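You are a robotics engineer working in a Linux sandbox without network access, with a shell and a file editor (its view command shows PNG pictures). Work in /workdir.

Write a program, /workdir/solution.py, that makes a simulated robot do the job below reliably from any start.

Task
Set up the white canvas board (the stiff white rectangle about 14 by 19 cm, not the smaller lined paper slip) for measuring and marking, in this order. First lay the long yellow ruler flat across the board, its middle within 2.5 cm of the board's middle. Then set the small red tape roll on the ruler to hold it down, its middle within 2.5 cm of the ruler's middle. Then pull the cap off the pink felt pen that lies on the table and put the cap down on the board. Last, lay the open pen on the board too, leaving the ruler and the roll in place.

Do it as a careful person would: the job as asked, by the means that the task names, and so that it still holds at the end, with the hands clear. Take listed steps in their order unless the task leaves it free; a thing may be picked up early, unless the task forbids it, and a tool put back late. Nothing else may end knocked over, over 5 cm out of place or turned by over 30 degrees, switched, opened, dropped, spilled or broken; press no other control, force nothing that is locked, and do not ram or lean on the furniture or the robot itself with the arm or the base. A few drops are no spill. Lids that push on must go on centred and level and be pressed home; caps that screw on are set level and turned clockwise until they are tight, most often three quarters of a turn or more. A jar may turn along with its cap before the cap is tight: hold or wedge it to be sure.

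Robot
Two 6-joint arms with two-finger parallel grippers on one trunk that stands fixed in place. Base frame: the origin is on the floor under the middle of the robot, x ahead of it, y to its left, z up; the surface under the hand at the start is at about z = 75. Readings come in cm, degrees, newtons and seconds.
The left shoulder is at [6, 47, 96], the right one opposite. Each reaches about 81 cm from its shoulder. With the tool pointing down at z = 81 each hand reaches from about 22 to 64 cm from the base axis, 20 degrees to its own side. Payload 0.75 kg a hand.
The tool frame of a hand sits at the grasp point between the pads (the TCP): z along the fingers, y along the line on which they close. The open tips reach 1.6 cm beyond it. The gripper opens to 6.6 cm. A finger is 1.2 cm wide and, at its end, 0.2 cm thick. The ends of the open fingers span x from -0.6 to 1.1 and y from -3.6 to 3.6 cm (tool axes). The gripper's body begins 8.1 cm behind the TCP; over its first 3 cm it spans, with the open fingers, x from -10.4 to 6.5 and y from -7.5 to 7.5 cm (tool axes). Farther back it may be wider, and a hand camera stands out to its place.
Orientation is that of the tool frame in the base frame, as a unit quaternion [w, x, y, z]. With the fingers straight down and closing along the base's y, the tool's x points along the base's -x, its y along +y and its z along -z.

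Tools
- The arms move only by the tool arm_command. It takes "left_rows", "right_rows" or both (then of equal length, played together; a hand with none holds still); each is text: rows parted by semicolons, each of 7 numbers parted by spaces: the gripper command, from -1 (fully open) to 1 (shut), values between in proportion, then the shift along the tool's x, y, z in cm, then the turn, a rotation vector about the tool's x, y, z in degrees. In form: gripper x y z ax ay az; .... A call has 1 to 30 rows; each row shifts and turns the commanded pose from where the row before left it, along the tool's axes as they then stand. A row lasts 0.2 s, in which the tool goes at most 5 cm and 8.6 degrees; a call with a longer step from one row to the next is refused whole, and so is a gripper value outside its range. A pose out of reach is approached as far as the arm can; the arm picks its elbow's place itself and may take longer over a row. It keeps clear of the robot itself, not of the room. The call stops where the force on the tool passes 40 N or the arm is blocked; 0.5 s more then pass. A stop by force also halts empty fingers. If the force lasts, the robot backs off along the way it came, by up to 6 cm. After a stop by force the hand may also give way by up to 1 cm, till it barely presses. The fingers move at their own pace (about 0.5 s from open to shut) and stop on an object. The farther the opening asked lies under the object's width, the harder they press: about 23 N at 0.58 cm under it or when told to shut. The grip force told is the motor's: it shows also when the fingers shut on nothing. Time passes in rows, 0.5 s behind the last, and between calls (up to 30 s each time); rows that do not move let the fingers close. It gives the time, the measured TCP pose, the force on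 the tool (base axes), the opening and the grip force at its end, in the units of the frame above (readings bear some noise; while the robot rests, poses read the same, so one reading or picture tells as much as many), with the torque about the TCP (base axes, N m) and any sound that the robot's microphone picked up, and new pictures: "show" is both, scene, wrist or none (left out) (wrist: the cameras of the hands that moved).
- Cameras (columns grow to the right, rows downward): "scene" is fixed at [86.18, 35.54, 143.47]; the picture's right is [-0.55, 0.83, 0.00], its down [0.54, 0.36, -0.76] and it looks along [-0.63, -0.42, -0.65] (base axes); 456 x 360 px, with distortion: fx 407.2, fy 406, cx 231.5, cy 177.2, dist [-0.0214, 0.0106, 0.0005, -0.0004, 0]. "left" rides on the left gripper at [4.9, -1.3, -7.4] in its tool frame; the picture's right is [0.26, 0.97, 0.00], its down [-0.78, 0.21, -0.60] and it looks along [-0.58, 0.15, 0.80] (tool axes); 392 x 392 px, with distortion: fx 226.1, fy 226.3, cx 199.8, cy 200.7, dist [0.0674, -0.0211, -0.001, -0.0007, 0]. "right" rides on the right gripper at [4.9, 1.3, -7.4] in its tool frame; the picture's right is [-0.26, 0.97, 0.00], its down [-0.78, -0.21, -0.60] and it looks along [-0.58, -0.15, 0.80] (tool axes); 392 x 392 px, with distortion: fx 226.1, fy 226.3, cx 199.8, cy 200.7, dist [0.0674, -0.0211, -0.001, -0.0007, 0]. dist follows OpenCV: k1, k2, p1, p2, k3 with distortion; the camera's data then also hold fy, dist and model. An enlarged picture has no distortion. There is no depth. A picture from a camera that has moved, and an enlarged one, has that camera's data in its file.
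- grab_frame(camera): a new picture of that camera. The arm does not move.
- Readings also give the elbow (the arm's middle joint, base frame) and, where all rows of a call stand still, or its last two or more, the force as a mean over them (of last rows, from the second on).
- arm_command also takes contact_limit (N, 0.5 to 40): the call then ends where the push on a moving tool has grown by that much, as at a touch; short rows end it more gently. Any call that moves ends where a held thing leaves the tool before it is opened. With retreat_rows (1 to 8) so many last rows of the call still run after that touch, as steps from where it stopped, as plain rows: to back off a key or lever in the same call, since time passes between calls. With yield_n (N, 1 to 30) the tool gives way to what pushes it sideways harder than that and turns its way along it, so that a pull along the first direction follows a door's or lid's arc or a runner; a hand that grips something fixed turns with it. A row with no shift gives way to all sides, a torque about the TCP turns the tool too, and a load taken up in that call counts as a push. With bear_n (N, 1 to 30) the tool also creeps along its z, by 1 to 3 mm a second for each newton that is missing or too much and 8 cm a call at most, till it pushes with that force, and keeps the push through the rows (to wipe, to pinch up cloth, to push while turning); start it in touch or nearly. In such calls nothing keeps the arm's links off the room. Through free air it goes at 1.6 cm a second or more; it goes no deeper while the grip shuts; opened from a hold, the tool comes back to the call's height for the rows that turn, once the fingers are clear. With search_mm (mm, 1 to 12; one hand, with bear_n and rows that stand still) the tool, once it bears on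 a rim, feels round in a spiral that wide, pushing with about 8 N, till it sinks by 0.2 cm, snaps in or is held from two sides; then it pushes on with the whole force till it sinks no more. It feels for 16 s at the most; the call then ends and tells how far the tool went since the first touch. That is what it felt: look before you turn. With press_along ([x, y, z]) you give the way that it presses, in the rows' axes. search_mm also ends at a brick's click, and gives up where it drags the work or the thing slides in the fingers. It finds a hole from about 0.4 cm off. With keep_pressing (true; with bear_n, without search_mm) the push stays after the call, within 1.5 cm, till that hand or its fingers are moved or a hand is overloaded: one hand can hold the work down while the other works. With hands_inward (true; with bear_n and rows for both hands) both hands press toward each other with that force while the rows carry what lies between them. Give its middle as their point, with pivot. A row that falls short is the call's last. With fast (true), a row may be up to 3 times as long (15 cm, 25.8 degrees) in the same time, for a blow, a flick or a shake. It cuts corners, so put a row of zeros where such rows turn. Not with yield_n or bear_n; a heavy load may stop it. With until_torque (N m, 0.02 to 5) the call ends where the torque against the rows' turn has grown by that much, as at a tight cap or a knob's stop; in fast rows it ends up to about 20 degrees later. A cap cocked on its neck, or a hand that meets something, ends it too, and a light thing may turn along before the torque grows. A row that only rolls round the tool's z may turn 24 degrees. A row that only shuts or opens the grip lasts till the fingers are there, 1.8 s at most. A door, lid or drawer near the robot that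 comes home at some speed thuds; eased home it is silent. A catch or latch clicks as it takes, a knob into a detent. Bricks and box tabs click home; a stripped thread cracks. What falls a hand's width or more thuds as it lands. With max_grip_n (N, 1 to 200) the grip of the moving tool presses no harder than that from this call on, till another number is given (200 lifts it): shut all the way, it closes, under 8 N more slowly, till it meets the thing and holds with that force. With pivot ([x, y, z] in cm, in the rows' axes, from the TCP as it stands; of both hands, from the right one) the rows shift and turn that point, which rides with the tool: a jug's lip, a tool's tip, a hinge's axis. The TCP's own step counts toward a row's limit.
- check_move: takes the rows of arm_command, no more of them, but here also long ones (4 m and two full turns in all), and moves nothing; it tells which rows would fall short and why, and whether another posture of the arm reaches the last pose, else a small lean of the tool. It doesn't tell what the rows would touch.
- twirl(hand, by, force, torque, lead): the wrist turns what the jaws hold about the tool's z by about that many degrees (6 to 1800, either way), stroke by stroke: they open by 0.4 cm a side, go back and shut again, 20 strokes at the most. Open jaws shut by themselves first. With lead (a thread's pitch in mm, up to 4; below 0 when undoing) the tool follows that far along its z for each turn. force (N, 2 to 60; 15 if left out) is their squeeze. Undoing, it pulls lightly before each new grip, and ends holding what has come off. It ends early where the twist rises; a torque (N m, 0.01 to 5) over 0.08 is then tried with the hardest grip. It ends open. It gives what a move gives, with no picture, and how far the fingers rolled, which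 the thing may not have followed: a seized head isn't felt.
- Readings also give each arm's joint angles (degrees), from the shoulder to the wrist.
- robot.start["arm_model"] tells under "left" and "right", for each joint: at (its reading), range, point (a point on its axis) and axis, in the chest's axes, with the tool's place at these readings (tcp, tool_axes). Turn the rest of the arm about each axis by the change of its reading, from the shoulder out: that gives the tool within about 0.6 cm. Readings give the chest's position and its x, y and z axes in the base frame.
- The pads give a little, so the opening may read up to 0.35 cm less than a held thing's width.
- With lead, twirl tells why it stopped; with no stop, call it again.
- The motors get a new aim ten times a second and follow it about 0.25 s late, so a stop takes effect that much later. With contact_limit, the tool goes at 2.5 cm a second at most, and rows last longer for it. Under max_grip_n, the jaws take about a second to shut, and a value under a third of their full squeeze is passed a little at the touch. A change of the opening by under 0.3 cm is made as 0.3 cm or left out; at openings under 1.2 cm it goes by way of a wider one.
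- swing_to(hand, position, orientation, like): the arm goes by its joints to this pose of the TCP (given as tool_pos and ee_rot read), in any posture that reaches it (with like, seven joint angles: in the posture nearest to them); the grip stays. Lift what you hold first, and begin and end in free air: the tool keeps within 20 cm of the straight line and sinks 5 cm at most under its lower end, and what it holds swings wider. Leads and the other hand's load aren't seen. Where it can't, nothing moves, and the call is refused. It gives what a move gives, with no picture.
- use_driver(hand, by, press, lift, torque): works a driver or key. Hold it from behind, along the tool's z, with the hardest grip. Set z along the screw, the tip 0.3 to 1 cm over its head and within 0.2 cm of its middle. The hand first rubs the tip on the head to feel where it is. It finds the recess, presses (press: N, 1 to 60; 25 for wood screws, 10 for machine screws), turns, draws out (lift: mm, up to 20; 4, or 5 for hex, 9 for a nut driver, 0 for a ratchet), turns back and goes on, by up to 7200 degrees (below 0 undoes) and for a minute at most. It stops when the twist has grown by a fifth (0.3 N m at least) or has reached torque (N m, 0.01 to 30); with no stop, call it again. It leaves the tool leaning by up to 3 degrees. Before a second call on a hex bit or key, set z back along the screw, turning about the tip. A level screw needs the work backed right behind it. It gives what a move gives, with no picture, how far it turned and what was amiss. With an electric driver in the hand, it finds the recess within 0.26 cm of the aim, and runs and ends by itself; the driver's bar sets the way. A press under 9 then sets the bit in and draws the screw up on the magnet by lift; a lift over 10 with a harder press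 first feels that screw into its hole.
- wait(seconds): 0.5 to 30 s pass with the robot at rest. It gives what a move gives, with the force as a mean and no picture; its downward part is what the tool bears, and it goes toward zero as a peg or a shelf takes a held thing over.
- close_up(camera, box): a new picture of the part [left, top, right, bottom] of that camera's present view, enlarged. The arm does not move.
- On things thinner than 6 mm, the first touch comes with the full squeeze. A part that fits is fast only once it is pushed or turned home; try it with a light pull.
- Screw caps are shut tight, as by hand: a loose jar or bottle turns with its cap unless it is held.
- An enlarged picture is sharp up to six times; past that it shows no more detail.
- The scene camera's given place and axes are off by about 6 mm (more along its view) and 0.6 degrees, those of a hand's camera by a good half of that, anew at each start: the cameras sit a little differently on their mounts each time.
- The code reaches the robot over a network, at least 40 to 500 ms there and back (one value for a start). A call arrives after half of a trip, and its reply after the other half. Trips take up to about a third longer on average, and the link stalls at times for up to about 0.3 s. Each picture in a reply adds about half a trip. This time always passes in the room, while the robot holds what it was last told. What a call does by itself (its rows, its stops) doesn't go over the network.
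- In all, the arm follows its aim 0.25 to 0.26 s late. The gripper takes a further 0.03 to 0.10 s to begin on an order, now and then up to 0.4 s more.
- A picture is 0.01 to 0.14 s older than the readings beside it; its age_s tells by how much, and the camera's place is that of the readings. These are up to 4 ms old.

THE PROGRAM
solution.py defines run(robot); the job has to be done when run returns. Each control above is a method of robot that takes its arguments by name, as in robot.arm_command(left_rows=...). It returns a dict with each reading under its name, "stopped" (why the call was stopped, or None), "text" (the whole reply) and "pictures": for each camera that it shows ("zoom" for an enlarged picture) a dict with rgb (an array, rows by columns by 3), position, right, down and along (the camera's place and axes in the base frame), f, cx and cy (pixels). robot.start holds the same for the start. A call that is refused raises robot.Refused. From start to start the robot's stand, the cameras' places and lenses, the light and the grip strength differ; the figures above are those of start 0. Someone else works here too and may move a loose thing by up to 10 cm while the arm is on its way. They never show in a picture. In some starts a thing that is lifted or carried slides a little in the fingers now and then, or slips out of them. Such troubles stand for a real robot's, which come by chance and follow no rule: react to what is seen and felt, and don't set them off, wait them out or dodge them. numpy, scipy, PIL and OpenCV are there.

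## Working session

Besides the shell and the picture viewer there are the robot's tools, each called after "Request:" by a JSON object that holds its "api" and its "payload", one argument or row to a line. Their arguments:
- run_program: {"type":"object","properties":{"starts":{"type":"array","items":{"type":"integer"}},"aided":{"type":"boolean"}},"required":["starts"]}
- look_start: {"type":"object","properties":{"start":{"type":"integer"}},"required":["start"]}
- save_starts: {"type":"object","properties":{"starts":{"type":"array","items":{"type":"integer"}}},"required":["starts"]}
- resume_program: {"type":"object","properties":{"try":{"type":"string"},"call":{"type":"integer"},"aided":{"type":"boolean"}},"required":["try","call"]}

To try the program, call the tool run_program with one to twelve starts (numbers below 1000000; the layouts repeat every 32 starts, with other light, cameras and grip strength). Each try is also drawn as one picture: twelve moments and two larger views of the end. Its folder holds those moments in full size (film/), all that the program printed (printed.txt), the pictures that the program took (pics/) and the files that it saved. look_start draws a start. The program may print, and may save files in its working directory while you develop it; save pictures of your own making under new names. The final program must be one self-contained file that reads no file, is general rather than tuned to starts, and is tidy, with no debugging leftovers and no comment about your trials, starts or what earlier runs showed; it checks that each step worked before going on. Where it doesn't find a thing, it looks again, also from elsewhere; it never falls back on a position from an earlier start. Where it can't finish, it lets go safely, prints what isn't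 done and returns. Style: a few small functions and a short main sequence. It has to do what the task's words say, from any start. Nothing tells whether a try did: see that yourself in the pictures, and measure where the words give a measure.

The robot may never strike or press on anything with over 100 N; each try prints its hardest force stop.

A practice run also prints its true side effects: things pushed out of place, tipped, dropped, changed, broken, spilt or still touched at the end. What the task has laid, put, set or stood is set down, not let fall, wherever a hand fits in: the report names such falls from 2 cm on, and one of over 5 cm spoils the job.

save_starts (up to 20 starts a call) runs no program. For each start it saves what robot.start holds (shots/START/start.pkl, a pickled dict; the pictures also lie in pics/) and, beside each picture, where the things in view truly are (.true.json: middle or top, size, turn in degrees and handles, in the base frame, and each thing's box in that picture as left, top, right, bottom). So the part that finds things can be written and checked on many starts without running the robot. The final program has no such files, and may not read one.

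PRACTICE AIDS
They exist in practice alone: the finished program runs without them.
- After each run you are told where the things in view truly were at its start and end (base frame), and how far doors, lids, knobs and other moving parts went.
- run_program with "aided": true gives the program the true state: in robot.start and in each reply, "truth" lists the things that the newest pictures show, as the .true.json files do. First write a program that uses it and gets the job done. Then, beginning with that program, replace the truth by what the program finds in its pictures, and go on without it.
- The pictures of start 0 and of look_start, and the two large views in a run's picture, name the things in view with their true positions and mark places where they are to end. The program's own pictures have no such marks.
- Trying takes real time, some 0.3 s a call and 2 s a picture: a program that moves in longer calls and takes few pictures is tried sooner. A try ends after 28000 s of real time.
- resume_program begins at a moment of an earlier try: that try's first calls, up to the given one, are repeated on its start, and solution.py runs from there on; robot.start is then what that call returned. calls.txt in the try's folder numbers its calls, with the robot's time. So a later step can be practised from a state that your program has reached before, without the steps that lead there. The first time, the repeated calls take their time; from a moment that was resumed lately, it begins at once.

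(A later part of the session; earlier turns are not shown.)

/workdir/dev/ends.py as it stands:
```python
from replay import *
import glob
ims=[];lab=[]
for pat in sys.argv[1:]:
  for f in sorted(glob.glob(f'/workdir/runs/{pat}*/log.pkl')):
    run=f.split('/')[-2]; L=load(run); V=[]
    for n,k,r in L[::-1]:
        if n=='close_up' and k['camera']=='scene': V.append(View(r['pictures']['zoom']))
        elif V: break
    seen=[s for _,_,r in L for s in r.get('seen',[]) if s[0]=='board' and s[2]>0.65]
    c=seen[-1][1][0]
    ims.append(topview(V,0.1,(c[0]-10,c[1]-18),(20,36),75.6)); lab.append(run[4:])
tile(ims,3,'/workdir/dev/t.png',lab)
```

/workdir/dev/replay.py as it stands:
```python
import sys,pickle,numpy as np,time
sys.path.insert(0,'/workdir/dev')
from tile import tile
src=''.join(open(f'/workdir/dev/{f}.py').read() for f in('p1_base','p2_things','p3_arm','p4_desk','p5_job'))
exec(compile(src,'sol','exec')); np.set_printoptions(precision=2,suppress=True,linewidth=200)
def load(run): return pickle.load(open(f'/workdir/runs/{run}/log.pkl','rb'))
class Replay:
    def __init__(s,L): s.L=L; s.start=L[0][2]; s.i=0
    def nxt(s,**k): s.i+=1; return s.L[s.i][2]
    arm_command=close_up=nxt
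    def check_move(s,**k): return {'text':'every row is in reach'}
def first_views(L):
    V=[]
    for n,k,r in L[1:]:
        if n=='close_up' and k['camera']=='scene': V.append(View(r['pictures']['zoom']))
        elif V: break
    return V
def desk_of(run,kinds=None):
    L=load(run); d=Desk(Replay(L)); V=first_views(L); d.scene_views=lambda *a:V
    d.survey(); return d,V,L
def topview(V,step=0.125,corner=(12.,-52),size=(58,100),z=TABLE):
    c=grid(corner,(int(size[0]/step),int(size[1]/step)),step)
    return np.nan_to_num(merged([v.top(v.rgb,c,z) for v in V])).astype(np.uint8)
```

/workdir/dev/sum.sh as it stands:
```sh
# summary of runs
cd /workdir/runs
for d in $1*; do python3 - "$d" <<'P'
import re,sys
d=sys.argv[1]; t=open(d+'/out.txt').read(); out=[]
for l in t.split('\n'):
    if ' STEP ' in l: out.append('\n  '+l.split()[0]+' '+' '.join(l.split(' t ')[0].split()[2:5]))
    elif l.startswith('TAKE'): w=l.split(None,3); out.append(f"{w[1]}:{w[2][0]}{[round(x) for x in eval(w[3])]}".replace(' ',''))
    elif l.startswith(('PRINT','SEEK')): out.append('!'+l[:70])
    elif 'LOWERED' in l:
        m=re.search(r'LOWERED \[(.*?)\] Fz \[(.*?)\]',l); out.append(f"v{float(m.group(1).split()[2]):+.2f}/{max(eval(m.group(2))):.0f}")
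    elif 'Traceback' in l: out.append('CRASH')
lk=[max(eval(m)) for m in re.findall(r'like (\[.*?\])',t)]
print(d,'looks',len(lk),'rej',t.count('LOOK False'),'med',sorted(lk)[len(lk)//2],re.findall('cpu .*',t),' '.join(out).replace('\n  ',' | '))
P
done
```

Request:
{"api": "run_program", "payload": {
  "starts": [122,115,116,117,127,134,110,29],
  "aided": true
}}

```text
start 122: the program ran to its end; ended at 411 s after 266 calls; force stops 0; side effects: none; picture: runs/016_start122/film.png
truly, at the start (base frame, cm): ruler middle [24.0, -25.0, 75.1], turned 90.0 degrees; canvas board middle [30.0, 6.0, 75.2], turned 90.0 degrees; paper tape roll middle [30.0, 25.0, 75.7], turned 90.0 degrees; felt pen middle [42.3, -25.0, 75.5], turned 90.0 degrees; roller drum middle [47.5, 0.0, 76.6], turned to 0.6 degrees (shut 0.0, open 360.0); felt pen cap middle [48.5, -25.0, 75.5], turned 90.0 degrees; lined note slip middle [47.5, 15.5, 75.0], its own corners [[50.7, 8.8, 75.0], [51.8, 21.5, 75.0], [44.3, 22.2, 75.0], [43.2, 9.5, 75.0]], 100% lying open; ballpoint pen cap middle [55.6, -43.7, 87.6], turned 127.0 degrees; rubber roller middle [48.4, -6.6, 76.2], turned 98.0 degrees; paper burnisher middle [56.5, 10.0, 75.3], turned 102.0 degrees; felt pen cap middle [54.2, -50.1, 88.6], turned -41.0 degrees; lamp cut-out middle [57.6, -22.6, 75.0], its own corners [[58.6, -25.3, 75.0], [58.9, -22.1, 75.0], [55.8, -21.4, 75.0], [57.1, -25.0, 75.0]], 100% lying open; pencil middle [57.4, -43.9, 84.0], turned 80.0 degrees; rubber stamp middle [46.0, 28.5, 78.9], turned 105.0 degrees; ballpoint pen middle [55.9, -44.4, 82.1], turned 127.0 degrees; highlighter cap middle [58.6, -46.5, 84.8], turned -121.0 degrees
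truly, at the end (base frame, cm): ruler middle [29.4, 7.7, 75.5], turned 95.0 degrees; canvas board middle [29.3, 7.4, 75.2], turned 95.0 degrees; paper tape roll middle [29.5, 7.6, 76.4], turned 64.0 degrees; felt pen middle [34.4, 7.8, 75.9], turned -176.0 degrees; felt pen cap middle [53.1, -48.4, 89.4], turned -91.0 degrees; felt pen cap middle [54.2, -50.1, 88.6], turned -41.0 degrees; gel pen cap middle [54.2, -44.7, 88.2], turned 172.0 degrees; ballpoint pen cap middle [55.6, -43.7, 87.6], turned 127.0 degrees; permanent marker cap middle [57.0, -47.4, 87.7], turned 90.0 degrees; whiteboard marker cap middle [57.0, -49.1, 87.1], turned 28.0 degrees; paint marker cap middle [58.6, -48.5, 86.4], turned 124.0 degrees; felt pen middle [54.0, -48.1, 83.0], turned -91.0 degrees; highlighter cap middle [58.6, -46.5, 84.8], turned -121.0 degrees; felt pen middle [54.9, -49.5, 82.6], turned -41.0 degrees; pencil middle [57.4, -43.9, 84.0], turned 80.0 degrees; ballpoint pen middle [55.9, -44.4, 82.1], turned 127.0 degrees
truly, parts that move: roller drum turns from 0 (shut) to 360 (open) degrees: 0.6 at the start, 0.6 to 0.6 on the way, 0.6 at the end; ink pad lid turns from 0 (shut) to 180 (open) degrees: 180 at the start, 180 to 180 on the way, 180 at the end
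the ruler is not where it was

start 115: the program ran to its end; ended at 630 s after 415 calls; force stops 0; side effects: none; picture: runs/016_start115/film.png
truly, at the start (base frame, cm): ruler middle [24.0, -25.0, 75.1], turned 90.0 degrees; canvas board middle [30.0, 6.0, 75.2], turned 90.0 degrees; paper tape roll middle [30.0, 25.0, 75.7], turned 90.0 degrees; felt pen middle [42.3, -25.0, 75.5], turned 90.0 degrees; felt pen cap middle [48.5, -25.0, 75.5], turned 90.0 degrees; rubber roller middle [48.4, -6.6, 76.2], turned 98.0 degrees; roller drum middle [47.5, 0.0, 76.6], turned to 0.6 degrees (shut 0.0, open 360.0); lined note slip middle [47.5, 15.5, 75.0], its own corners [[50.7, 8.9, 75.0], [51.8, 21.5, 75.0], [44.3, 22.2, 75.0], [43.2, 9.5, 75.0]], 100% lying open; lamp cut-out middle [57.6, -22.5, 75.0], its own corners [[58.6, -25.3, 75.0], [58.9, -22.1, 75.0], [55.8, -21.4, 75.0], [57.1, -25.0, 75.0]], 100% lying open; envelope cut-out middle [58.5, -14.5, 75.0], its own corners [[59.8, -17.3, 75.0], [60.5, -12.1, 75.1], [57.2, -11.6, 75.1], [56.5, -16.9, 75.0]], 100% lying open; gel pen cap middle [54.2, -44.7, 88.2], turned 172.0 degrees; ballpoint pen cap middle [55.6, -43.7, 87.6], turned 128.0 degrees; paper burnisher middle [56.5, 10.0, 75.3], turned 102.0 degrees; plant cut-out middle [59.9, -8.5, 75.0], its own corners [[62.0, -8.4, 75.0], [61.7, -7.3, 75.0], [58.3, -7.6, 75.1], [59.1, -10.2, 75.0]], 100% lying open; rubber stamp middle [46.0, 28.5, 78.9], turned 105.0 degrees; camera cut-out middle [58.4, -3.5, 75.0], its own corners [[59.2, -5.6, 75.0], [60.1, -1.9, 75.1], [57.9, -1.4, 75.1], [57.0, -5.1, 75.0]], 100% lying open
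truly, at the end (base frame, cm): ruler middle [30.2, 5.6, 75.5], turned 90.0 degrees; canvas board middle [30.2, 5.8, 75.2], turned 90.0 degrees; paper tape roll middle [30.3, 5.6, 76.4], turned 59.0 degrees; felt pen middle [35.0, 5.7, 75.9], turned 180.0 degrees; felt pen cap middle [53.1, -48.3, 89.4], turned -91.0 degrees; felt pen cap middle [54.2, -50.0, 88.6], turned -41.0 degrees; gel pen cap middle [54.2, -44.7, 88.2], turned 172.0 degrees; ballpoint pen cap middle [55.6, -43.7, 87.6], turned 128.0 degrees; permanent marker cap middle [57.0, -47.3, 87.7], turned 90.0 degrees; whiteboard marker cap middle [57.0, -49.1, 87.1], turned 28.0 degrees; paint marker cap middle [58.6, -48.4, 86.4], turned 124.0 degrees; felt pen middle [54.0, -48.1, 83.0], turned -91.0 degrees; highlighter cap middle [58.6, -46.5, 84.8], turned -121.0 degrees; pencil middle [57.4, -43.9, 84.0], turned 80.0 degrees; gel pen middle [54.8, -45.2, 82.4], turned 172.0 degrees; felt pen middle [54.9, -49.5, 82.6], turned -41.0 degrees
truly, parts that move: roller drum turns from 0 (shut) to 360 (open) degrees: 0.6 at the start, 0.6 to 0.6 on the way, 0.6 at the end; ink pad lid turns from 0 (shut) to 180 (open) degrees: 180 at the start, 180 to 180 on the way, 180 at the end
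the right hand can't get down to the ruler this way

start 116: the program ran to its end; ended at 385 s after 249 calls; force stops 0; side effects: none; picture: runs/016_start116/film.png
truly, at the start (base frame, cm): ruler middle [29.0, -25.0, 75.1], turned 90.0 degrees; canvas board middle [35.0, 6.0, 75.2], turned 90.0 degrees; paper tape roll middle [35.0, 25.0, 75.7], turned 90.0 degrees; felt pen middle [47.3, -25.0, 75.5], turned 90.0 degrees; felt pen cap middle [53.5, -25.0, 75.5], turned 90.0 degrees; rubber roller middle [53.4, -6.6, 76.2], turned 98.0 degrees; roller drum middle [52.5, 0.0, 76.6], turned to 0.6 degrees (shut 0.0, open 360.0); lined note slip middle [52.5, 15.5, 75.0], its own corners [[55.7, 8.9, 75.0], [56.8, 21.5, 75.0], [49.3, 22.2, 75.0], [48.2, 9.5, 75.0]], 100% lying open; lamp cut-out middle [62.6, -22.5, 75.0], its own corners [[63.6, -25.2, 75.0], [63.9, -22.1, 75.0], [60.8, -21.4, 75.0], [62.1, -25.0, 75.0]], 100% lying open; envelope cut-out middle [63.5, -14.5, 75.0], its own corners [[64.8, -17.3, 75.0], [65.5, -12.1, 75.1], [62.2, -11.6, 75.1], [61.5, -16.9, 75.0]], 100% lying open; rubber stamp middle [51.0, 28.5, 78.9], turned 105.0 degrees; plant cut-out middle [64.9, -8.5, 75.0], its own corners [[67.0, -8.4, 75.0], [66.7, -7.3, 75.0], [63.3, -7.6, 75.1], [64.1, -10.2, 75.0]], 100% lying open; camera cut-out middle [63.4, -3.5, 75.0], its own corners [[64.2, -5.6, 75.0], [65.1, -1.9, 75.1], [62.9, -1.4, 75.1], [62.0, -5.1, 75.0]], 100% lying open; felt pen cap middle [58.1, -48.3, 89.4], turned -91.0 degrees; paper burnisher middle [61.5, 10.0, 75.3], turned 102.0 degrees; felt pen cap middle [59.2, -50.0, 88.6], turned -41.0 degrees
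truly, at the end (base frame, cm): ruler middle [35.6, 5.9, 75.5], turned 90.0 degrees; canvas board middle [34.5, 6.3, 75.2], turned 91.0 degrees; paper tape roll middle [35.6, 6.2, 76.4], turned 88.0 degrees; felt pen middle [39.9, 6.0, 75.9], turned 179.0 degrees; felt pen cap middle [58.1, -48.3, 89.4], turned -91.0 degrees; felt pen cap middle [59.2, -50.0, 88.6], turned -41.0 degrees; gel pen cap middle [59.2, -44.7, 88.2], turned 172.0 degrees; ballpoint pen cap middle [60.6, -43.7, 87.6], turned 128.0 degrees; permanent marker cap middle [62.0, -47.3, 87.7], turned 90.0 degrees; whiteboard marker cap middle [62.0, -49.1, 87.1], turned 28.0 degrees; paint marker cap middle [63.6, -48.4, 86.4], turned 124.0 degrees; felt pen middle [59.0, -48.1, 83.0], turned -91.0 degrees; highlighter cap middle [63.6, -46.5, 84.8], turned -121.0 degrees; felt pen middle [59.9, -49.5, 82.6], turned -41.0 degrees; pencil middle [62.4, -43.9, 84.0], turned 80.0 degrees; ballpoint pen middle [61.0, -44.4, 82.1], turned 128.0 degrees
truly, parts that move: roller drum turns from 0 (shut) to 360 (open) degrees: 0.6 at the start, 0.6 to 0.6 on the way, 0.6 at the end; ink pad lid turns from 0 (shut) to 180 (open) degrees: 180 at the start, 180 to 180 on the way, 180 at the end; binder clip jaw turns from 0 (shut) to 35 (open) degrees: -0 at the start, -0 to -0 on the way, -0 at the end

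start 117: the program ran to its end; ended at 815 s after 568 calls; force stops 0; side effects: none; picture: runs/016_start117/film.png
truly, at the start (base frame, cm): ruler middle [24.0, -25.0, 75.1], turned 90.0 degrees; canvas board middle [30.0, 6.0, 75.2], turned 90.0 degrees; paper tape roll middle [30.0, 25.0, 75.7], turned 90.0 degrees; felt pen middle [42.3, -25.0, 75.5], turned 90.0 degrees; felt pen cap middle [48.5, -25.0, 75.5], turned 90.0 degrees; gel pen cap middle [54.2, -44.7, 88.2], turned 172.0 degrees; ballpoint pen cap middle [55.6, -43.7, 87.6], turned 127.0 degrees; lined note slip middle [47.5, 15.5, 75.0], its own corners [[50.7, 8.8, 75.0], [51.8, 21.5, 75.0], [44.3, 22.2, 75.0], [43.2, 9.5, 75.0]], 100% lying open; rubber stamp middle [46.0, 28.5, 78.9], turned 105.0 degrees; lamp cut-out middle [57.6, -22.6, 75.0], its own corners [[58.6, -25.3, 75.0], [58.9, -22.1, 75.0], [55.8, -21.4, 75.0], [57.1, -25.0, 75.0]], 100% lying open; felt pen cap middle [53.1, -48.4, 89.4], turned -91.0 degrees; pencil middle [57.4, -43.9, 84.0], turned 80.0 degrees; roller drum middle [47.5, 0.0, 76.6], turned to 0.6 degrees (shut 0.0, open 360.0); permanent marker cap middle [57.0, -47.4, 87.7], turned 90.0 degrees; felt pen cap middle [54.2, -50.1, 88.6], turned -41.0 degrees; highlighter cap middle [58.6, -46.5, 84.8], turned -121.0 degrees
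truly, at the end (base frame, cm): ruler middle [30.6, 5.5, 75.5], turned 90.0 degrees; canvas board middle [30.5, 5.5, 75.2], turned 91.0 degrees; paper tape roll middle [30.7, 5.3, 76.4], turned 17.0 degrees; felt pen middle [35.6, 6.2, 75.9], turned -180.0 degrees; felt pen cap middle [53.1, -48.4, 89.4], turned -91.0 degrees; felt pen cap middle [54.2, -50.1, 88.6], turned -41.0 degrees; gel pen cap middle [54.2, -44.7, 88.2], turned 172.0 degrees; ballpoint pen cap middle [55.6, -43.7, 87.6], turned 127.0 degrees; permanent marker cap middle [57.0, -47.4, 87.7], turned 90.0 degrees; whiteboard marker cap middle [57.0, -49.1, 87.1], turned 28.0 degrees; paint marker cap middle [58.6, -48.5, 86.4], turned 124.0 degrees; felt pen middle [54.0, -48.1, 83.0], turned -91.0 degrees; highlighter cap middle [58.6, -46.5, 84.8], turned -121.0 degrees; felt pen middle [54.9, -49.5, 82.6], turned -41.0 degrees; pencil middle [57.4, -43.9, 84.0], turned 80.0 degrees; ballpoint pen middle [55.9, -44.4, 82.1], turned 127.0 degrees
truly, parts that move: roller drum turns from 0 (shut) to 360 (open) degrees: 0.6 at the start, 0.6 to 0.6 on the way, 0.6 at the end; ink pad lid turns from 0 (shut) to 180 (open) degrees: 180 at the start, 180 to 180 on the way, 180 at the end
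the right hand can't get down to the ruler this way
the right hand stopped in row 9 (right hand): the held thing left the tool; the commanded pose is now the meas
the roll is not where it was
the left hand stopped in row 10 (left hand): the held thing left the tool; the commanded pose is now the measu

start 127: the program ran to its end; ended at 1104 s after 572 calls; force stops 1, the hardest at 40 N; side effects: none; picture: runs/016_start127/film.png
truly, at the start (base frame, cm): ruler middle [24.0, -25.0, 75.1], turned 90.0 degrees; canvas board middle [30.0, 6.0, 75.2], turned 90.0 degrees; paper tape roll middle [30.0, 25.0, 75.7], turned 90.0 degrees; felt pen middle [42.3, -25.0, 75.5], turned 90.0 degrees; roller drum middle [47.5, 0.0, 76.6], turned to 0.6 degrees (shut 0.0, open 360.0); lined note slip middle [47.5, 15.5, 75.0], its own corners [[50.7, 8.8, 75.0], [51.8, 21.5, 75.0], [44.3, 22.2, 75.0], [43.2, 9.5, 75.0]], 100% lying open; felt pen cap middle [48.5, -25.0, 75.5], turned 90.0 degrees; rubber roller middle [48.4, -6.6, 76.2], turned 98.0 degrees; rubber stamp middle [46.0, 28.5, 78.9], turned 105.0 degrees; paper burnisher middle [56.5, 10.0, 75.3], turned 102.0 degrees; felt pen cap middle [53.1, -48.4, 89.4], turned -91.0 degrees; lamp cut-out middle [57.6, -22.6, 75.0], its own corners [[58.6, -25.3, 75.0], [58.9, -22.1, 75.0], [55.8, -21.4, 75.0], [57.1, -25.0, 75.0]], 100% lying open; envelope cut-out middle [58.5, -14.6, 75.0], its own corners [[59.8, -17.3, 75.0], [60.5, -12.2, 75.1], [57.2, -11.7, 75.1], [56.5, -16.9, 75.0]], 100% lying open; camera cut-out middle [58.4, -3.5, 75.0], its own corners [[59.2, -5.7, 75.0], [60.1, -2.0, 75.1], [57.9, -1.4, 75.1], [57.0, -5.1, 75.0]], 100% lying open; plant cut-out middle [59.9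, -8.5, 75.0], its own corners [[62.0, -8.4, 75.0], [61.6, -7.3, 75.0], [58.3, -7.7, 75.1], [59.1, -10.2, 75.0]], 100% lying open; plywood tag middle [55.5, 30.0, 75.1], turned 98.0 degrees
truly, at the end (base frame, cm): ruler middle [30.3, 4.9, 75.5], turned 90.0 degrees; canvas board middle [30.3, 5.9, 75.2], turned 90.0 degrees; paper tape roll middle [30.5, 5.0, 76.4], turned 89.0 degrees; felt pen middle [34.7, 5.9, 75.9], turned -176.0 degrees; felt pen cap middle [53.1, -48.4, 89.4], turned -91.0 degrees; felt pen cap middle [54.2, -50.1, 88.6], turned -41.0 degrees; gel pen cap middle [54.2, -44.7, 88.2], turned 172.0 degrees; ballpoint pen cap middle [55.6, -43.7, 87.6], turned 127.0 degrees; permanent marker cap middle [57.0, -47.4, 87.7], turned 90.0 degrees; whiteboard marker cap middle [57.0, -49.1, 87.1], turned 28.0 degrees; paint marker cap middle [58.6, -48.5, 86.4], turned 124.0 degrees; felt pen middle [54.0, -48.1, 83.0], turned -91.0 degrees; highlighter cap middle [58.6, -46.5, 84.8], turned -121.0 degrees; pencil middle [57.4, -43.9, 84.0], turned 80.0 degrees; felt pen middle [54.9, -49.5, 82.6], turned -41.0 degrees; ballpoint pen middle [55.9, -44.4, 82.1], turned 127.0 degrees
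truly, parts that move: roller drum turns from 0 (shut) to 360 (open) degrees: 0.6 at the start, 0.6 to 0.6 on the way, 0.6 at the end; binder clip jaw turns from 0 (shut) to 35 (open) degrees: -0 at the start, -0 to -0 on the way, -0 at the end; ink pad lid turns from 0 (shut) to 180 (open) degrees: 180 at the start, 180 to 180 on the way, 180 at the end; binder clip jaw turns from 0 (shut) to 35 (open) degrees: -0 at the start, -0 to -0 on the way, -0 at the end; binder clip jaw turns from 0 (shut) to 35 (open) degrees: -0 at the start, -0 to -0 on the way, -0 at the end; binder clip jaw turns from 0 (shut) to 35 (open) degrees: -0 at the start, -0 to -0 on the way, -0 at the end
the ruler is not where it was
the ruler is nowhere to be seen
the ruler is nowhere to be seen
the right hand stopped in row 27 (right hand): the force on the tool passed its limit at 40 N (the readings ar
the ruler is nowhere to be seen

start 134: the program ran to its end; ended at 358 s after 246 calls; force stops 0; side effects: none; picture: runs/016_start134/film.png
truly, at the start (base frame, cm): ruler middle [34.0, -25.0, 75.1], turned 90.0 degrees; canvas board middle [40.0, 6.0, 75.2], turned 90.0 degrees; paper tape roll middle [40.0, 25.0, 75.7], turned 90.0 degrees; felt pen middle [52.3, -25.0, 75.5], turned 90.0 degrees; lined note slip middle [57.5, 15.5, 75.0], its own corners [[60.7, 8.9, 75.0], [61.8, 21.5, 75.0], [54.3, 22.2, 75.0], [53.2, 9.5, 75.0]], 100% lying open; roller drum middle [57.5, 0.0, 76.6], turned to 0.6 degrees (shut 0.0, open 360.0); rubber stamp middle [56.0, 28.5, 78.9], turned 105.0 degrees; felt pen cap middle [58.5, -25.0, 75.5], turned 90.0 degrees; paper burnisher middle [66.5, 10.0, 75.3], turned 102.0 degrees; rubber roller middle [58.4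, -6.6, 76.2], turned 98.0 degrees; plywood tag middle [65.5, 30.0, 75.1], turned 98.0 degrees; plywood tag middle [59.0, 37.5, 75.1], turned 170.0 degrees; gel pen cap middle [64.2, -44.7, 88.2], turned 172.0 degrees; camera cut-out middle [68.4, -3.5, 75.0], its own corners [[69.2, -5.6, 75.0], [70.1, -1.9, 75.1], [67.9, -1.4, 75.1], [67.0, -5.1, 75.0]], 100% lying open; ballpoint pen cap middle [65.6, -43.7, 87.6], turned 128.0 degrees; lamp cut-out middle [67.6, -22.5, 75.0], its own corners [[68.6, -25.2, 75.0], [68.9, -22.1, 75.0], [65.8, -21.4, 75.0], [67.1, -25.0, 75.0]], 100% lying open
truly, at the end (base frame, cm): ruler middle [39.1, 9.6, 75.5], turned 96.0 degrees; canvas board middle [38.7, 10.2, 75.2], turned 96.0 degrees; paper tape roll middle [39.5, 9.5, 76.4], turned 98.0 degrees; felt pen middle [34.2, 8.9, 75.9], turned -170.0 degrees; felt pen cap middle [63.1, -48.3, 89.4], turned -91.0 degrees; gel pen cap middle [64.2, -44.7, 88.2], turned 172.0 degrees; felt pen cap middle [64.2, -50.0, 88.6], turned -41.0 degrees; ballpoint pen cap middle [65.6, -43.7, 87.6], turned 128.0 degrees; permanent marker cap middle [67.0, -47.3, 87.7], turned 90.0 degrees
truly, parts that move: roller drum turns from 0 (shut) to 360 (open) degrees: 0.6 at the start, 0.6 to 0.6 on the way, 0.6 at the end; ink pad lid turns from 0 (shut) to 180 (open) degrees: 180 at the start, 180 to 180 on the way, 180 at the end

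start 110: the program ran to its end; ended at 421 s after 311 calls; force stops 0; side effects: none; picture: runs/016_start110/film.png
truly, at the start (base frame, cm): ruler middle [24.0, -25.0, 75.1], turned 90.0 degrees; canvas board middle [30.0, 6.0, 75.2], turned 90.0 degrees; paper tape roll middle [30.0, 25.0, 75.7], turned 90.0 degrees; felt pen middle [42.3, -25.0, 75.5], turned 90.0 degrees; felt pen cap middle [48.5, -25.0, 75.5], turned 90.0 degrees; gel pen cap middle [54.2, -44.7, 88.2], turned 172.0 degrees; ballpoint pen cap middle [55.6, -43.7, 87.6], turned 127.0 degrees; rubber roller middle [48.4, -6.6, 76.2], turned 98.0 degrees; lamp cut-out middle [57.6, -22.6, 75.0], its own corners [[58.6, -25.3, 75.0], [58.9, -22.1, 75.0], [55.8, -21.4, 75.0], [57.1, -25.0, 75.0]], 100% lying open; lined note slip middle [47.5, 15.5, 75.0], its own corners [[50.7, 8.8, 75.0], [51.8, 21.5, 75.0], [44.3, 22.2, 75.0], [43.2, 9.5, 75.0]], 100% lying open; felt pen cap middle [53.1, -48.4, 89.4], turned -91.0 degrees; roller drum middle [47.5, 0.0, 76.6], turned to 0.6 degrees (shut 0.0, open 360.0); pencil middle [57.4, -43.9, 84.0], turned 80.0 degrees; rubber stamp middle [46.0, 28.5, 78.9], turned 105.0 degrees; permanent marker cap middle [57.0, -47.4, 87.7], turned 90.0 degrees; felt pen cap middle [54.2, -50.1, 88.6], turned -41.0 degrees
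truly, at the end (base frame, cm): ruler middle [30.2, 6.3, 75.5], turned 91.0 degrees; canvas board middle [30.1, 6.1, 75.2], turned 91.0 degrees; paper tape roll middle [30.5, 6.4, 76.4], turned 91.0 degrees; felt pen middle [34.6, 6.0, 75.9], turned 179.0 degrees; felt pen cap middle [53.1, -48.4, 89.4], turned -91.0 degrees; gel pen cap middle [54.2, -44.7, 88.2], turned 172.0 degrees; felt pen cap middle [54.2, -50.1, 88.6], turned -41.0 degrees; ballpoint pen cap middle [55.6, -43.7, 87.6], turned 127.0 degrees; permanent marker cap middle [57.0, -47.4, 87.7], turned 90.0 degrees; whiteboard marker cap middle [57.0, -49.1, 87.1], turned 28.0 degrees; paint marker cap middle [58.6, -48.5, 86.4], turned 124.0 degrees; highlighter cap middle [58.6, -46.5, 84.8], turned -121.0 degrees; felt pen middle [54.0, -48.1, 83.0], turned -91.0 degrees; pencil middle [57.4, -43.9, 84.0], turned 80.0 degrees; felt pen middle [54.9, -49.5, 82.6], turned -41.0 degrees; ballpoint pen middle [55.9, -44.4, 82.1], turned 127.0 degrees
truly, parts that move: roller drum turns from 0 (shut) to 360 (open) degrees: 0.6 at the start, 0.6 to 0.6 on the way, 0.6 at the end; ink pad lid turns from 0 (shut) to 180 (open) degrees: 180 at the start, 180 to 180 on the way, 180 at the end
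the roll is not where it was

start 29: the program ran to its end; ended at 771 s after 515 calls; force stops 0; side effects: none; picture: runs/016_start29/film.png
truly, at the start (base frame, cm): ruler middle [24.0, -25.0, 75.1], turned 90.0 degrees; canvas board middle [30.0, 6.0, 75.2], turned 90.0 degrees; paper tape roll middle [30.0, 25.0, 75.7], turned 90.0 degrees; felt pen middle [42.3, -25.0, 75.5], turned 90.0 degrees; ballpoint pen cap middle [55.6, -43.7, 87.6], turned 127.0 degrees; gel pen cap middle [54.2, -44.7, 88.2], turned 172.0 degrees; felt pen cap middle [53.1, -48.4, 89.4], turned -91.0 degrees; pencil middle [57.4, -43.9, 84.0], turned 80.0 degrees; permanent marker cap middle [57.0, -47.4, 87.7], turned 90.0 degrees; lined note slip middle [47.5, 15.5, 75.0], its own corners [[50.7, 8.8, 75.0], [51.8, 21.5, 75.0], [44.3, 22.2, 75.0], [43.2, 9.5, 75.0]], 100% lying open; felt pen cap middle [48.5, -25.0, 75.5], turned 90.0 degrees; ballpoint pen middle [55.9, -44.4, 82.1], turned 127.0 degrees; roller drum middle [47.5, 0.0, 76.6], turned to 0.6 degrees (shut 0.0, open 360.0); felt pen cap middle [54.2, -50.1, 88.6], turned -41.0 degrees; highlighter cap middle [58.6, -46.5, 84.8], turned -121.0 degrees; whiteboard marker cap middle [57.0, -49.1, 87.1], turned 28.0 degrees
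truly, at the end (base frame, cm): ruler middle [30.3, 6.0, 75.5], turned 90.0 degrees; canvas board middle [30.2, 5.9, 75.2], turned 91.0 degrees; paper tape roll middle [29.7, 6.2, 76.4], turned 69.0 degrees; felt pen middle [35.1, 6.5, 75.9], turned 178.0 degrees; felt pen cap middle [53.1, -48.4, 89.4], turned -91.0 degrees; gel pen cap middle [54.2, -44.7, 88.2], turned 172.0 degrees; felt pen cap middle [54.2, -50.1, 88.6], turned -41.0 degrees; ballpoint pen cap middle [55.6, -43.7, 87.6], turned 127.0 degrees; permanent marker cap middle [57.0, -47.4, 87.7], turned 90.0 degrees; whiteboard marker cap middle [57.0, -49.1, 87.1], turned 28.0 degrees; paint marker cap middle [58.6, -48.5, 86.4], turned 124.0 degrees; felt pen middle [54.0, -48.1, 83.0], turned -91.0 degrees; highlighter cap middle [58.6, -46.5, 84.8], turned -121.0 degrees; pencil middle [57.4, -43.9, 84.0], turned 80.0 degrees; felt pen middle [54.9, -49.5, 82.6], turned -41.0 degrees; ballpoint pen middle [55.9, -44.4, 82.1], turned 127.0 degrees
truly, parts that move: roller drum turns from 0 (shut) to 360 (open) degrees: 0.6 at the start, 0.6 to 0.6 on the way, 0.6 at the end; ink pad lid turns from 0 (shut) to 180 (open) degrees: 180 at the start, 180 to 180 on the way, 180 at the end
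the right hand can't get down to the ruler this way
something is in the way beside the ruler
```

```bash
cd /workdir/dev && sh sum.sh 016; python3 ends.py 016
```

```text
016_start110 looks 23 rej 2 med 0.68 ['cpu 63']  | #12 lay the ruler ruler:r[0,270,-20] v+0.11/18  | #65 lay the ruler ruler:r[-2,0,10] v+0.12/14 v+0.25/12  | #112 set the roll roll:l[0,300,0] !PRINT the roll is not where it was  | #139 set the roll roll:l[0,280,0] v+0.11/20 v+0.23/13  | #186 pull the cap pen:r[0,0,0] v+0.10/12 v+0.12/11  | #228 pull the cap pen:r[-5,0,35] v+0.12/12 cap:l[0,180,35] v+0.12/12 v+0.03/12 v+0.49/11  | #311 ALL DONE
016_start115 looks 31 rej 5 med 0.59 ['cpu 84']  | #13 lay the ruler ruler:r[0,0,10] !PRINT the right hand can't get down to the ruler this way  | #36 lay the ruler ruler:r[-3,0,0] v-0.09/18 v+0.21/13  | #87 set the roll roll:l[0,300,0] v-0.04/21 v+0.03/13  | #136 pull the cap pen:r[0,0,0] v-0.05/15 v-0.05/13  | #182 pull the cap pen:r[-5,0,35] v+0.04/15 cap:l[0,180,35] v-0.03/13 v-0.18/14 v-0.18/12  | #270 lay the ruler roll:l[0,340,0] v-0.14/14 v-0.08/13  | #316 lay the ruler ruler:l[0,180,0] v+0.00/13 v-0.06/15  | #366 set the roll roll:l[0,340,0] v-0.12/13 v+0.02/11  | #415 ALL DONE
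016_start116 looks 18 rej 1 med 0.64 ['cpu 51']  | #13 lay the ruler ruler:r[3,180,10] v-0.05/14 v-0.12/13  | #63 set the roll roll:l[0,300,0] v-0.17/16 v+0.19/12  | #112 pull the cap pen:r[0,0,0] v+0.01/14 v-0.02/13  | #159 pull the cap pen:r[-5,0,35] v+0.06/13 cap:l[0,180,35] v-0.15/12 v-0.32/13 v+0.01/14  | #249 ALL DONE
016_start117 looks 42 rej 8 med 0.54 ['cpu 114']  | #12 lay the ruler ruler:r[4,180,0] !PRINT the right hand can't get down to the ruler this way  | #35 lay the ruler ruler:r[0,90,-20] v-0.21/13  | #89 lay the ruler ruler:r[2,180,10] v-0.34/17 !PRINT the right hand stopped in row 9 (right hand): the held thing lef  | #126 lay the ruler ruler:r[2,180,10] v-0.35/14 v-0.17/11  | #176 set the roll roll:l[0,300,0] !PRINT the roll is not where it was  | #203 set the roll roll:l[0,340,0] v-0.01/16 v-0.12/12  | #251 pull the cap pen:r[0,0,0] v-0.24/14 v-0.31/16  | #299 pull the cap pen:r[-5,0,35] v-0.15/14 cap:l[0,180,35] v-0.06/12 v-0.17/12 v+0.07/12  | #387 lay the ruler roll:l[0,60,10] v-0.01/12 v-0.01/13  | #430 lay the ruler ruler:l[2,0,0] v-0.23/14 !PRINT the left hand stopped in row 10 (left hand): the held thing left  | #468 lay the ruler ruler:l[2,0,0] v-0.28/11 v-0.20/12  | #518 set the roll roll:l[0,60,10] v-0.12/15 v-0.04/13  | #568 ALL DONE
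016_start122 looks 22 rej 8 med 0.57 ['cpu 59']  | #12 lay the ruler ruler:r[3,180,0] !PRINT the ruler is not where it was  | #39 lay the ruler ruler:r[2,180,10] v+0.13/16 v+0.27/12  | #87 set the roll roll:l[0,300,0] v+0.06/12 v+0.19/14  | #133 pull the cap pen:r[0,0,0] v-0.00/15 v+0.07/15  | #177 pull the cap pen:r[-5,0,35] v+0.07/16 cap:l[0,180,35] v+0.15/11 v+0.11/11 v+0.10/11  | #266 ALL DONE
016_start127 looks 56 rej 3 med 0.61 ['cpu 173']  | #13 lay the ruler ruler:r[0,90,-20] !PRINT the ruler is not where it was !SEEK ruler  | #101 lay the ruler !PRINT the ruler is nowhere to be seen !SEEK ruler  | #155 lay the ruler !PRINT the ruler is nowhere to be seen !SEEK ruler  | #171 lay the ruler ruler:r[0,270,-20] v-0.57/12 !PRINT the right hand stopped in row 27 (right hand): the force on the  !SEEK ruler  | #268 lay the ruler !PRINT the ruler is nowhere to be seen !SEEK ruler  | #284 lay the ruler ruler:r[0,90,-20] v-0.56/20  | #341 lay the ruler ruler:r[2,180,10] v-0.16/23 v-0.13/11  | #391 set the roll roll:l[0,320,0] v+0.04/19 v+0.06/13  | #439 pull the cap pen:r[0,0,0] v+0.21/12 v+0.16/12  | #483 pull the cap pen:r[-5,0,35] v+0.06/12 cap:l[0,180,35] v+0.06/12 v+0.01/12 v+0.00/11  | #572 ALL DONE
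016_start134 looks 19 rej 1 med 0.61 ['cpu 50']  | #12 lay the ruler ruler:r[6,180,10] v+0.06/19 v+0.20/12  | #60 set the roll roll:l[0,320,10] v+0.08/15 v+0.17/13  | #109 pull the cap pen:r[0,0,0] v-0.03/13 v-0.03/14  | #155 pull the cap pen:r[-5,0,35] v+0.11/12 cap:l[0,180,35] v+0.03/11 v-0.02/14 v+0.41/14  | #246 ALL DONE
016_start29 looks 36 rej 3 med 0.62 ['cpu 96']  | #12 lay the ruler ruler:r[3,180,10] !PRINT the right hand can't get down to the ruler this way  | #34 lay the ruler ruler:r[-4,0,0] v+0.70/6 !PRINT something is in the way beside the ruler  | #90 lay the ruler ruler:r[0,90,-20] v-0.14/16  | #145 lay the ruler ruler:r[2,180,10] v-0.09/13 v+0.02/12  | #194 set the roll roll:l[0,300,0] v+0.07/20 v-0.37/14  | #243 pull the cap pen:r[0,0,0] v-0.14/12 v-0.07/16  | #288 pull the cap pen:r[-5,0,35] v+0.02/20 cap:l[0,180,35] v+0.06/12 v+0.17/12 v+0.08/13  | #374 lay the ruler roll:l[0,340,0] v-0.01/12 v+0.02/12  | #417 lay the ruler ruler:l[3,0,0] v-0.14/12 v-0.07/11  | #466 set the roll roll:l[0,340,0] v+0.03/12 v-0.70/5  | #515 ALL DONE
```

View /workdir/dev/t.png

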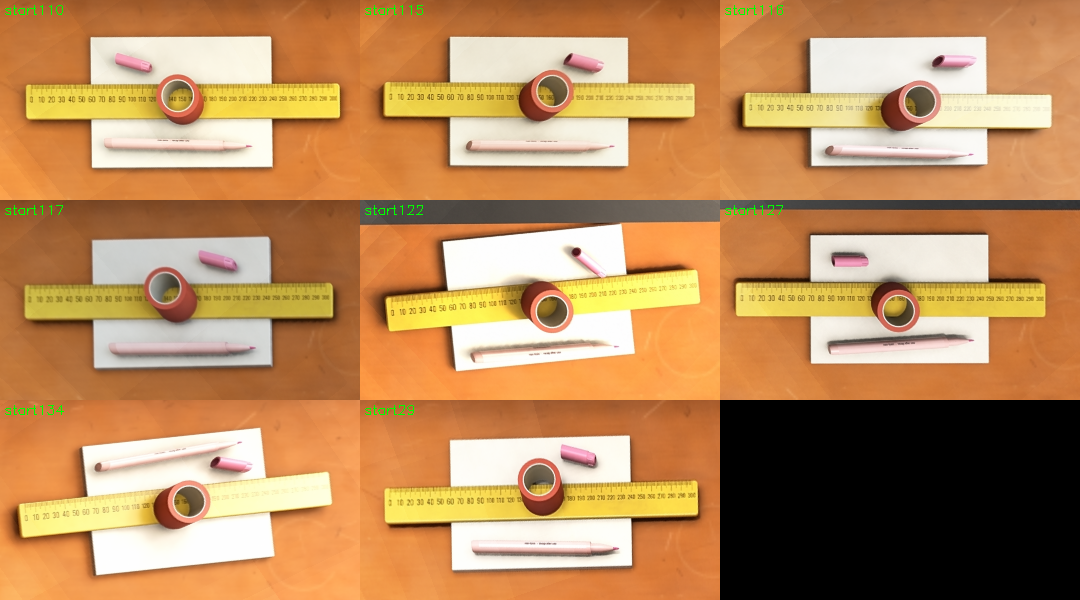

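```bash
cd /workdir/runs && for s in 134 115; do echo "=== $s"; sed -n '/TAKE cap left/,/STEP/p' 016_start$s/out.txt | tail -n +8 | grep -v "   cm" | head -34 | sed 's/canvas board/B/;s/paper tape roll/roll/;s/felt pen cap/cap/;s/felt pen/pen/' | cut -c1-230; grep STEP 016_start$s/out.txt | sed 's/canvas board/B/;s/paper tape roll/roll/;s/felt pen cap/cap/;s/felt pen/pen/' | cut -c1-200 | sed -n 4,6p; done
```

```text
=== 134
#181 l LOOK True like [0.65] chg [-0.01  0.05  0.03] [-0.   0.1  0.1] fing [0.43 0.   0.06]
#182   see cap [46.67 -8.23] yaw 105.3 floor 75.0 edge 0.93 sight 1.50
#184 l move [46.6 -8.  76.1] err [-0.06  0.06 -0.09] [ 0.1 -0.2  0.2] F [ 2. -2.  5.] w 3.27 
#185 l move [46.6 -8.  75.3] err [ 0.06 -0.05  0.06] [ 0.1 -0.1  0.1] F [-15.  18.   7.] w 3.27 
#189 l LOWERED [ 0.2  -0.2   0.03] Fz [7.0, 7.8, 11.3, -0.6]
#190 l open 0.0 w 0.9 grip 32.8 F [ 2. -4.  0.] at [46.72 -8.25 75.36] pen[47.9, -13.9, 75.5]y-165t90 cap[46.3, -7.9, 75.5]y-165t90
#191 r move [ 49.3 -18.3  76.5] err [-0.21 -0.1  -0.71] [-0.2  0.5 -0.1] F [ 16.   8. -13.] w 0.79 pen[47.7, -14.0, 75.7]y-166t91 cap[46.2, -8.0, 75.5]y-166t90
#192 l move [46.7 -8.3 76.4] err [-0.34 -0.04 -0.63] [ 0.1  0.4 -0.4] F [ 14. -18. -10.] w 0.9 pen[47.5, -13.9, 75.9]y-165t91 cap[45.9, -7.9, 75.9]y-166t90
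#193 l move [44.3 -0.6 75.7] err [-0.16  0.05 -0.37] [-0.   0.2 -0.1] F [ 13. -14. -10.] w 0.9 cap[43.7, -0.1, 75.6]y-166t90
#194 r open 0.0 w 0.79 grip 32.5 F [ 5.  3. -8.] at [ 48.87 -18.36  76.2 ] pen[47.4, -14.0, 76.0]y-166t92
#195 l move [44.1 -0.5 78.8] err [-0.15  0.27 -0.52] [ 0.3  0.4 -0. ] F [ 10. -10.  -9.] w 0.9 roll[39.3, 9.5, 76.4]y97t0 cap[43.6, 0.2, 78.5]y-165t90
#197 l move [36.6  9.7 78.8] err [-0.   -0.14  0.3 ] [-0.4 -0.2  0. ] F [10. -9. -7.] w 0.9 ruler[38.9, 9.6, 75.5]y96t0 roll[39.3, 9.5, 76.4]y97t0 cap[36.2, 10.0, 79.4]y-180t90
#198 l LOOK True like [0.51] chg [0.06 0.16 0.51] [ 0.  -1.3 -0.1] fing [0.43 0.   0.06]
#199   see board [38.68  9.72] yaw -83.3 floor 75.0 edge 0.81 sight 1.33
#201 l move [35.2 14.7 78.8] err [-0.01 -0.16  0.18] [ 0.1 -0.2  0. ] F [  9.  -9. -10.] w 0.9 ruler[38.9, 9.6, 75.5]y96t0 roll[39.3, 9.5, 76.4]y97t0 cap[34.8, 14.8, 78.8]y172t90
#202 l LOOK True like [0.46] chg [-0.2  -0.36 -0.35] [-1.3 -0.5  0.2] fing [0.43 0.   0.06]
#203   see board [38.66  9.79] yaw -83.3 floor 75.0 edge 0.82 sight 1.33
#205 l move [35.2 14.7 76.5] err [ 0.3  -0.08  0.34] [-0.5 -0.2  0.3] F [-10.   5.   4.] w 0.9 ruler[38.9, 9.6, 75.5]y96t0 roll[39.3, 9.5, 76.4]y97t0 cap[35.3, 15.2, 77.0]y172t89
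#206 l move [35.2 14.7 75.7] err [ 0.1  -0.14  0.07] [-0.5 -0.2  0.2] F [ 4. -1.  6.] w 0.9 ruler[38.9, 9.6, 75.5]y96t0 roll[39.3, 9.5, 76.4]y97t0 cap[35.1, 15.2, 76.0]y172t89
#209 l LOWERED [ 0.1  -0.17 -0.02] Fz [5.6, 9.0, 13.7, -1.6]
#210 l open 2.5 w 2.48 grip 0.0 F [ 4. -3. -1.] at [35.33 14.49 75.76] ruler[39.1, 9.5, 75.5]y96t0 roll[39.5, 9.4, 76.4]y98t0 cap[35.3, 15.0, 75.9]y170t90
#211 l move [35.3 14.5 77.3] err [-0.17  0.11 -0.43] [0.4 0.5 0.1] F [  3.  -3. -11.] w 2.48 
#212 l move [35.2 14.6 82.8] err [-0.03  0.04 -0.12] [ 0.   0.3 -0.3] F [ 0. -0. -9.] w 2.48 
#213 l LOOK True like [0.42, 0.41] chg [0.16 0.27 0.25] [0.6 0.3 0. ] fing [0.43 0.   0.06]
#214   see cap [35.73 14.41] yaw 81.7 floor 75.4 edge 1.00 sight 2.00
#215 l move [35.3 14.9 87. ] err [-0.03 -0.07 -0.05] [-0.1 -0.  -0.4] F [ 0.  1. -9.] w 2.48 
#217 l move [ 33.   46.1 114. ] err [-0.05  0.21 -0.28] [-0.9 -0.2  0. ] F [-10.  -0.  -9.] w 2.48 
#218 l open 6.6 w 6.57 grip 0.0 F [-7. -1. -8.] at [ 32.96  46.29 113.74] 
#219 r move [ 48.9 -18.4  78.8] err [-0.25 -0.13 -0.52] [-0.3  0.9  0.3] F [17.  7. -8.] w 0.79 pen[47.1, -14.1, 78.0]y-165t92
#221 r move [35.2  4.1 78.8] err [ 0.33 -0.25  0.06] [-0.2 -0.6  0.3] F [-10. -14.   5.] w 0.79 ruler[39.1, 9.5, 75.5]y96t0 roll[39.5, 9.4, 76.4]y98t0 pen[34.6, 8.5, 78.7]y-170t93
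#222 r LOOK True like [0.55] chg [0.26 0.02 0.27] [-1.3  0.   0.4] fing [ 0.19 -0.09 -0.47]
#223   see board [39.14  9.57] yaw -83.6 floor 75.0 edge 0.82 sight 1.38
#225 r move [35.2  4.1 76.5] err [0.14 0.16 0.07] [-0.1 -0.6 -0.1] F [1. 0. 4.] w 0.79 ruler[39.1, 9.5, 75.5]y96t0 roll[39.5, 9.4, 76.4]y98t0 pen[34.2, 8.9, 76.2]y-171t92 cap[35.3, 15.0, 75.9]y170t90
#226 r move [35.2  4.1 75.7] err [0.09 0.15 0.42] [ 0.2 -0.2 -0.3] F [-2. -2.  9.] w 0.79 ruler[39.1, 9.5, 75.5]y96t0 roll[39.5, 9.4, 76.4]y98t0 pen[34.2, 8.9, 75.9]y-170t90 cap[35.3, 15.0, 75.9]y170t90
#155 STEP pull the cap off t 215 | ruler[40.5, 5.4, 75.5]y90t0 B[40.0, 6.0, 75.2]y90t0 roll[40.9, 5.2, 76.4]y91t0 pen[47.6, -14.0, 75.5]y-166t90
#246 STEP ALL DONE t 353 | ruler[39.1, 9.6, 75.5]y96t0 B[38.7, 10.2, 75.2]y96t0 roll[39.5, 9.5, 76.4]y98t0 pen[34.2, 8.9, 75.9]y-170t90
=== 115
#207 l LOOK True like [0.68] chg [-0.03  0.04 -0.01] [-0.2 -0.   0.1] fing [ 0.4   0.   -0.11]
#208   see cap [ 32.37 -14.28] yaw 91.0 floor 75.0 edge 1.00 sight 1.89
#210 l move [ 32.4 -14.1  76.1] err [ 0.06 -0.06  0.12] [0.1 0.  0.2] F [-10.  16.   6.] w 3.2 
#211 l move [ 32.4 -14.1  75.3] err [ 0.03  0.02 -0.06] [-0.2 -0.1  0.1] F [-4.  8.  5.] w 3.2 
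#214 l LOWERED [ 0.09 -0.07 -0.03] Fz [5.2, 9.1, 12.8, 0.6]
#215 l open 0.0 w 0.9 grip 30.7 F [ 1.  0. -0.] at [ 32.43 -14.16  75.28] pen[31.5, -20.5, 75.5]y-178t90 cap[31.3, -14.3, 75.5]y-178t90
#216 r move [ 32.4 -25.1  76.4] err [-0.15 -0.12 -0.23] [-0.4  0.2  0. ] F [ 10.   5. -15.] w 0.8 pen[31.3, -20.6, 76.0]y-180t94 cap[31.2, -14.4, 75.6]y-179t92
#217 l move [ 32.4 -14.2  76.3] err [-0.17 -0.01 -0.41] [ 0.2 -0.2  0.1] F [ 10. -17. -10.] w 0.9 pen[31.3, -20.5, 76.3]y-179t92 cap[31.2, -14.3, 76.1]y-179t92
#218 l move [32.1 -6.2 75.9] err [ 0.03 -0.11 -0.03] [-0.3 -0.4  0.1] F [  9. -14. -10.] w 0.9 cap[30.9, -6.2, 76.0]y-179t92
#219 r open 0.0 w 0.8 grip 31.1 F [ 6.  2. -8.] at [ 32.24 -25.13  76.48] pen[31.2, -20.5, 76.3]y-179t93
#220 l move [32.2 -6.3 78.8] err [ 0.02  0.05 -0.02] [-0.4 -0.2 -0.2] F [  8. -14. -10.] w 0.9 cap[30.9, -6.2, 78.9]y-179t92
#222 l move [27.5  9.9 78.8] err [ 0.1  -0.23  0.49] [-0.3 -0.2  0.2] F [ 7. -9. -9.] w 0.9 ruler[30.2, 11.0, 75.5]y91t0 roll[29.9, 10.8, 76.4]y88t0 cap[26.1, 10.0, 79.3]y165t91
#223 l LOOK True like [0.39, 0.4] chg [-0.39 -0.13 -0.45] [ 0.7 -0.6 -0.1] fing [ 0.4   0.   -0.11]
#224   see board [31.15  5.65] yaw -90.5 floor 75.0 edge 0.91 sight 1.27
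#226 l move [27.5  9.9 76.5] err [ 0.06 -0.04  0.13] [-0.  -0.1 -0.1] F [-7.  7.  6.] w 0.9 ruler[30.2, 11.0, 75.5]y91t0 roll[29.9, 10.8, 76.4]y88t0 cap[26.4, 10.3, 77.1]y164t92
#227 l move [27.5  9.9 75.7] err [ 0.07 -0.11  0.23] [-0.4 -0.2  0.1] F [-2.  3.  6.] w 0.9 ruler[30.4, 11.1, 75.5]y93t0 roll[30.1, 10.9, 76.4]y91t0 cap[26.4, 10.2, 76.4]y164t92
#231 l LOWERED [ 0.13 -0.28 -0.18] Fz [6.5, 8.7, 13.5, -0.7]
#232 l open 2.5 w 2.5 grip 0.0 F [-0. -1. -2.] at [27.77  9.51 75.61] ruler[30.5, 11.0, 75.5]y94t0 roll[31.5, 10.3, 76.4]y92t0 cap[26.6, 10.0, 75.9]y165t90
#233 l move [27.8  9.5 77.1] err [-0.03 -0.07 -0.01] [-0.3 -0.1  0.2] F [  7.  -8. -10.] w 2.5 
#234 l move [27.7  9.4 83.1] err [-0.23 -0.04  0.06] [-0.4 -0.   0.1] F [ 0. -2. -8.] w 2.5 
#235 l LOOK False like [0.32, 0.32] chg [0. 0. 0.] [0. 0. 0.] fing [ 0.4   0.   -0.11]
#236   see cap [27.78  9.64] yaw 74.8 floor 75.4 edge 1.00 sight 1.72
#237 l move [27.5  9.4 87. ] err [ 0.06  0.01 -0.1 ] [0.2 0.1 0. ] F [-1.  0. -9.] w 2.5 
#239 l move [ 33.   46.1 114. ] err [-0.12  0.37 -0.12] [-0.9  0.4  0.6] F [ -9.  -2. -12.] w 2.5 
#240 l open 6.6 w 6.56 grip 0.0 F [-6. -1. -5.] at [ 32.9   46.43 113.9 ] 
#241 r move [ 32.2 -25.1  78.8] err [-0.13 -0.18 -0.1 ] [-0.1  0.5 -0.1] F [  3.   2. -12.] w 0.8 pen[31.1, -20.7, 78.6]y-180t93
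#243 r move [35.8  0.8 78.8] err [-0.02 -0.32 -0.27] [-0.5 -0.1  0.2] F [-11. -14.   4.] w 0.8 roll[31.5, 10.3, 76.4]y92t0 pen[34.8, 5.1, 78.3]y179t94
#244 r LOOK True like [0.43, 0.43] chg [ 0.1   0.07 -0.25] [ 0.3 -0.9  0.1] fing [-0.   -0.23  0.08]
#245   see board [31.34  5.55] yaw -90.6 floor 75.0 edge 0.84 sight 1.10
#247 r move [35.8  0.8 76.5] err [-0.   -0.06 -0.15] [-0.4 -0.3 -0.2] F [-10. -12.   7.] w 0.8 roll[31.5, 10.3, 76.4]y92t0 pen[34.8, 5.3, 76.3]y178t95
#248 r move [35.8  0.8 75.7] err [0.16 0.14 0.12] [ 0.2 -0.1  0. ] F [-8. -8.  6.] w 0.8 roll[31.5, 10.3, 76.4]y92t0 pen[34.9, 5.5, 76.0]y180t92
#252 r LOWERED [ 0.16  0.32 -0.18] Fz [8.5, 10.4, 11.8, 2.7]
#253 r open 2.4 w 2.4 grip 0.2 F [ 5.  4. -1.] at [35.97  1.19 75.58] roll[31.5, 10.3, 76.4]y92t0 pen[34.9, 5.8, 75.9]y180t90
#254 r move [36.   1.2 77.1] err [-0.14 -0.13 -0.68] [-0.4  0.4  0.2] F [  6.   8. -10.] w 2.4 
#136 STEP pull the cap off t 203 | ruler[30.4, 5.6, 75.5]y90t0 B[30.0, 6.0, 75.2]y90t0 roll[30.1, 5.5, 76.4]y87t0 pen[42.3, -25.0, 75.5]y90t90
#182 STEP pull the cap off t 272 | ruler[30.4, 5.6, 75.5]y90t0 B[30.0, 6.0, 75.2]y90t0 roll[30.1, 5.5, 76.4]y87t0 pen[31.3, -20.5, 75.5]y-179t90
#270 STEP lay the ruler across the board t 417 | ruler[30.5, 11.0, 75.5]y94t0 B[30.1, 5.9, 75.2]y90t0 roll[31.5, 10.3, 76.4]y92t0 pen[34.9, 5.8, 75.9]y180t90
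```

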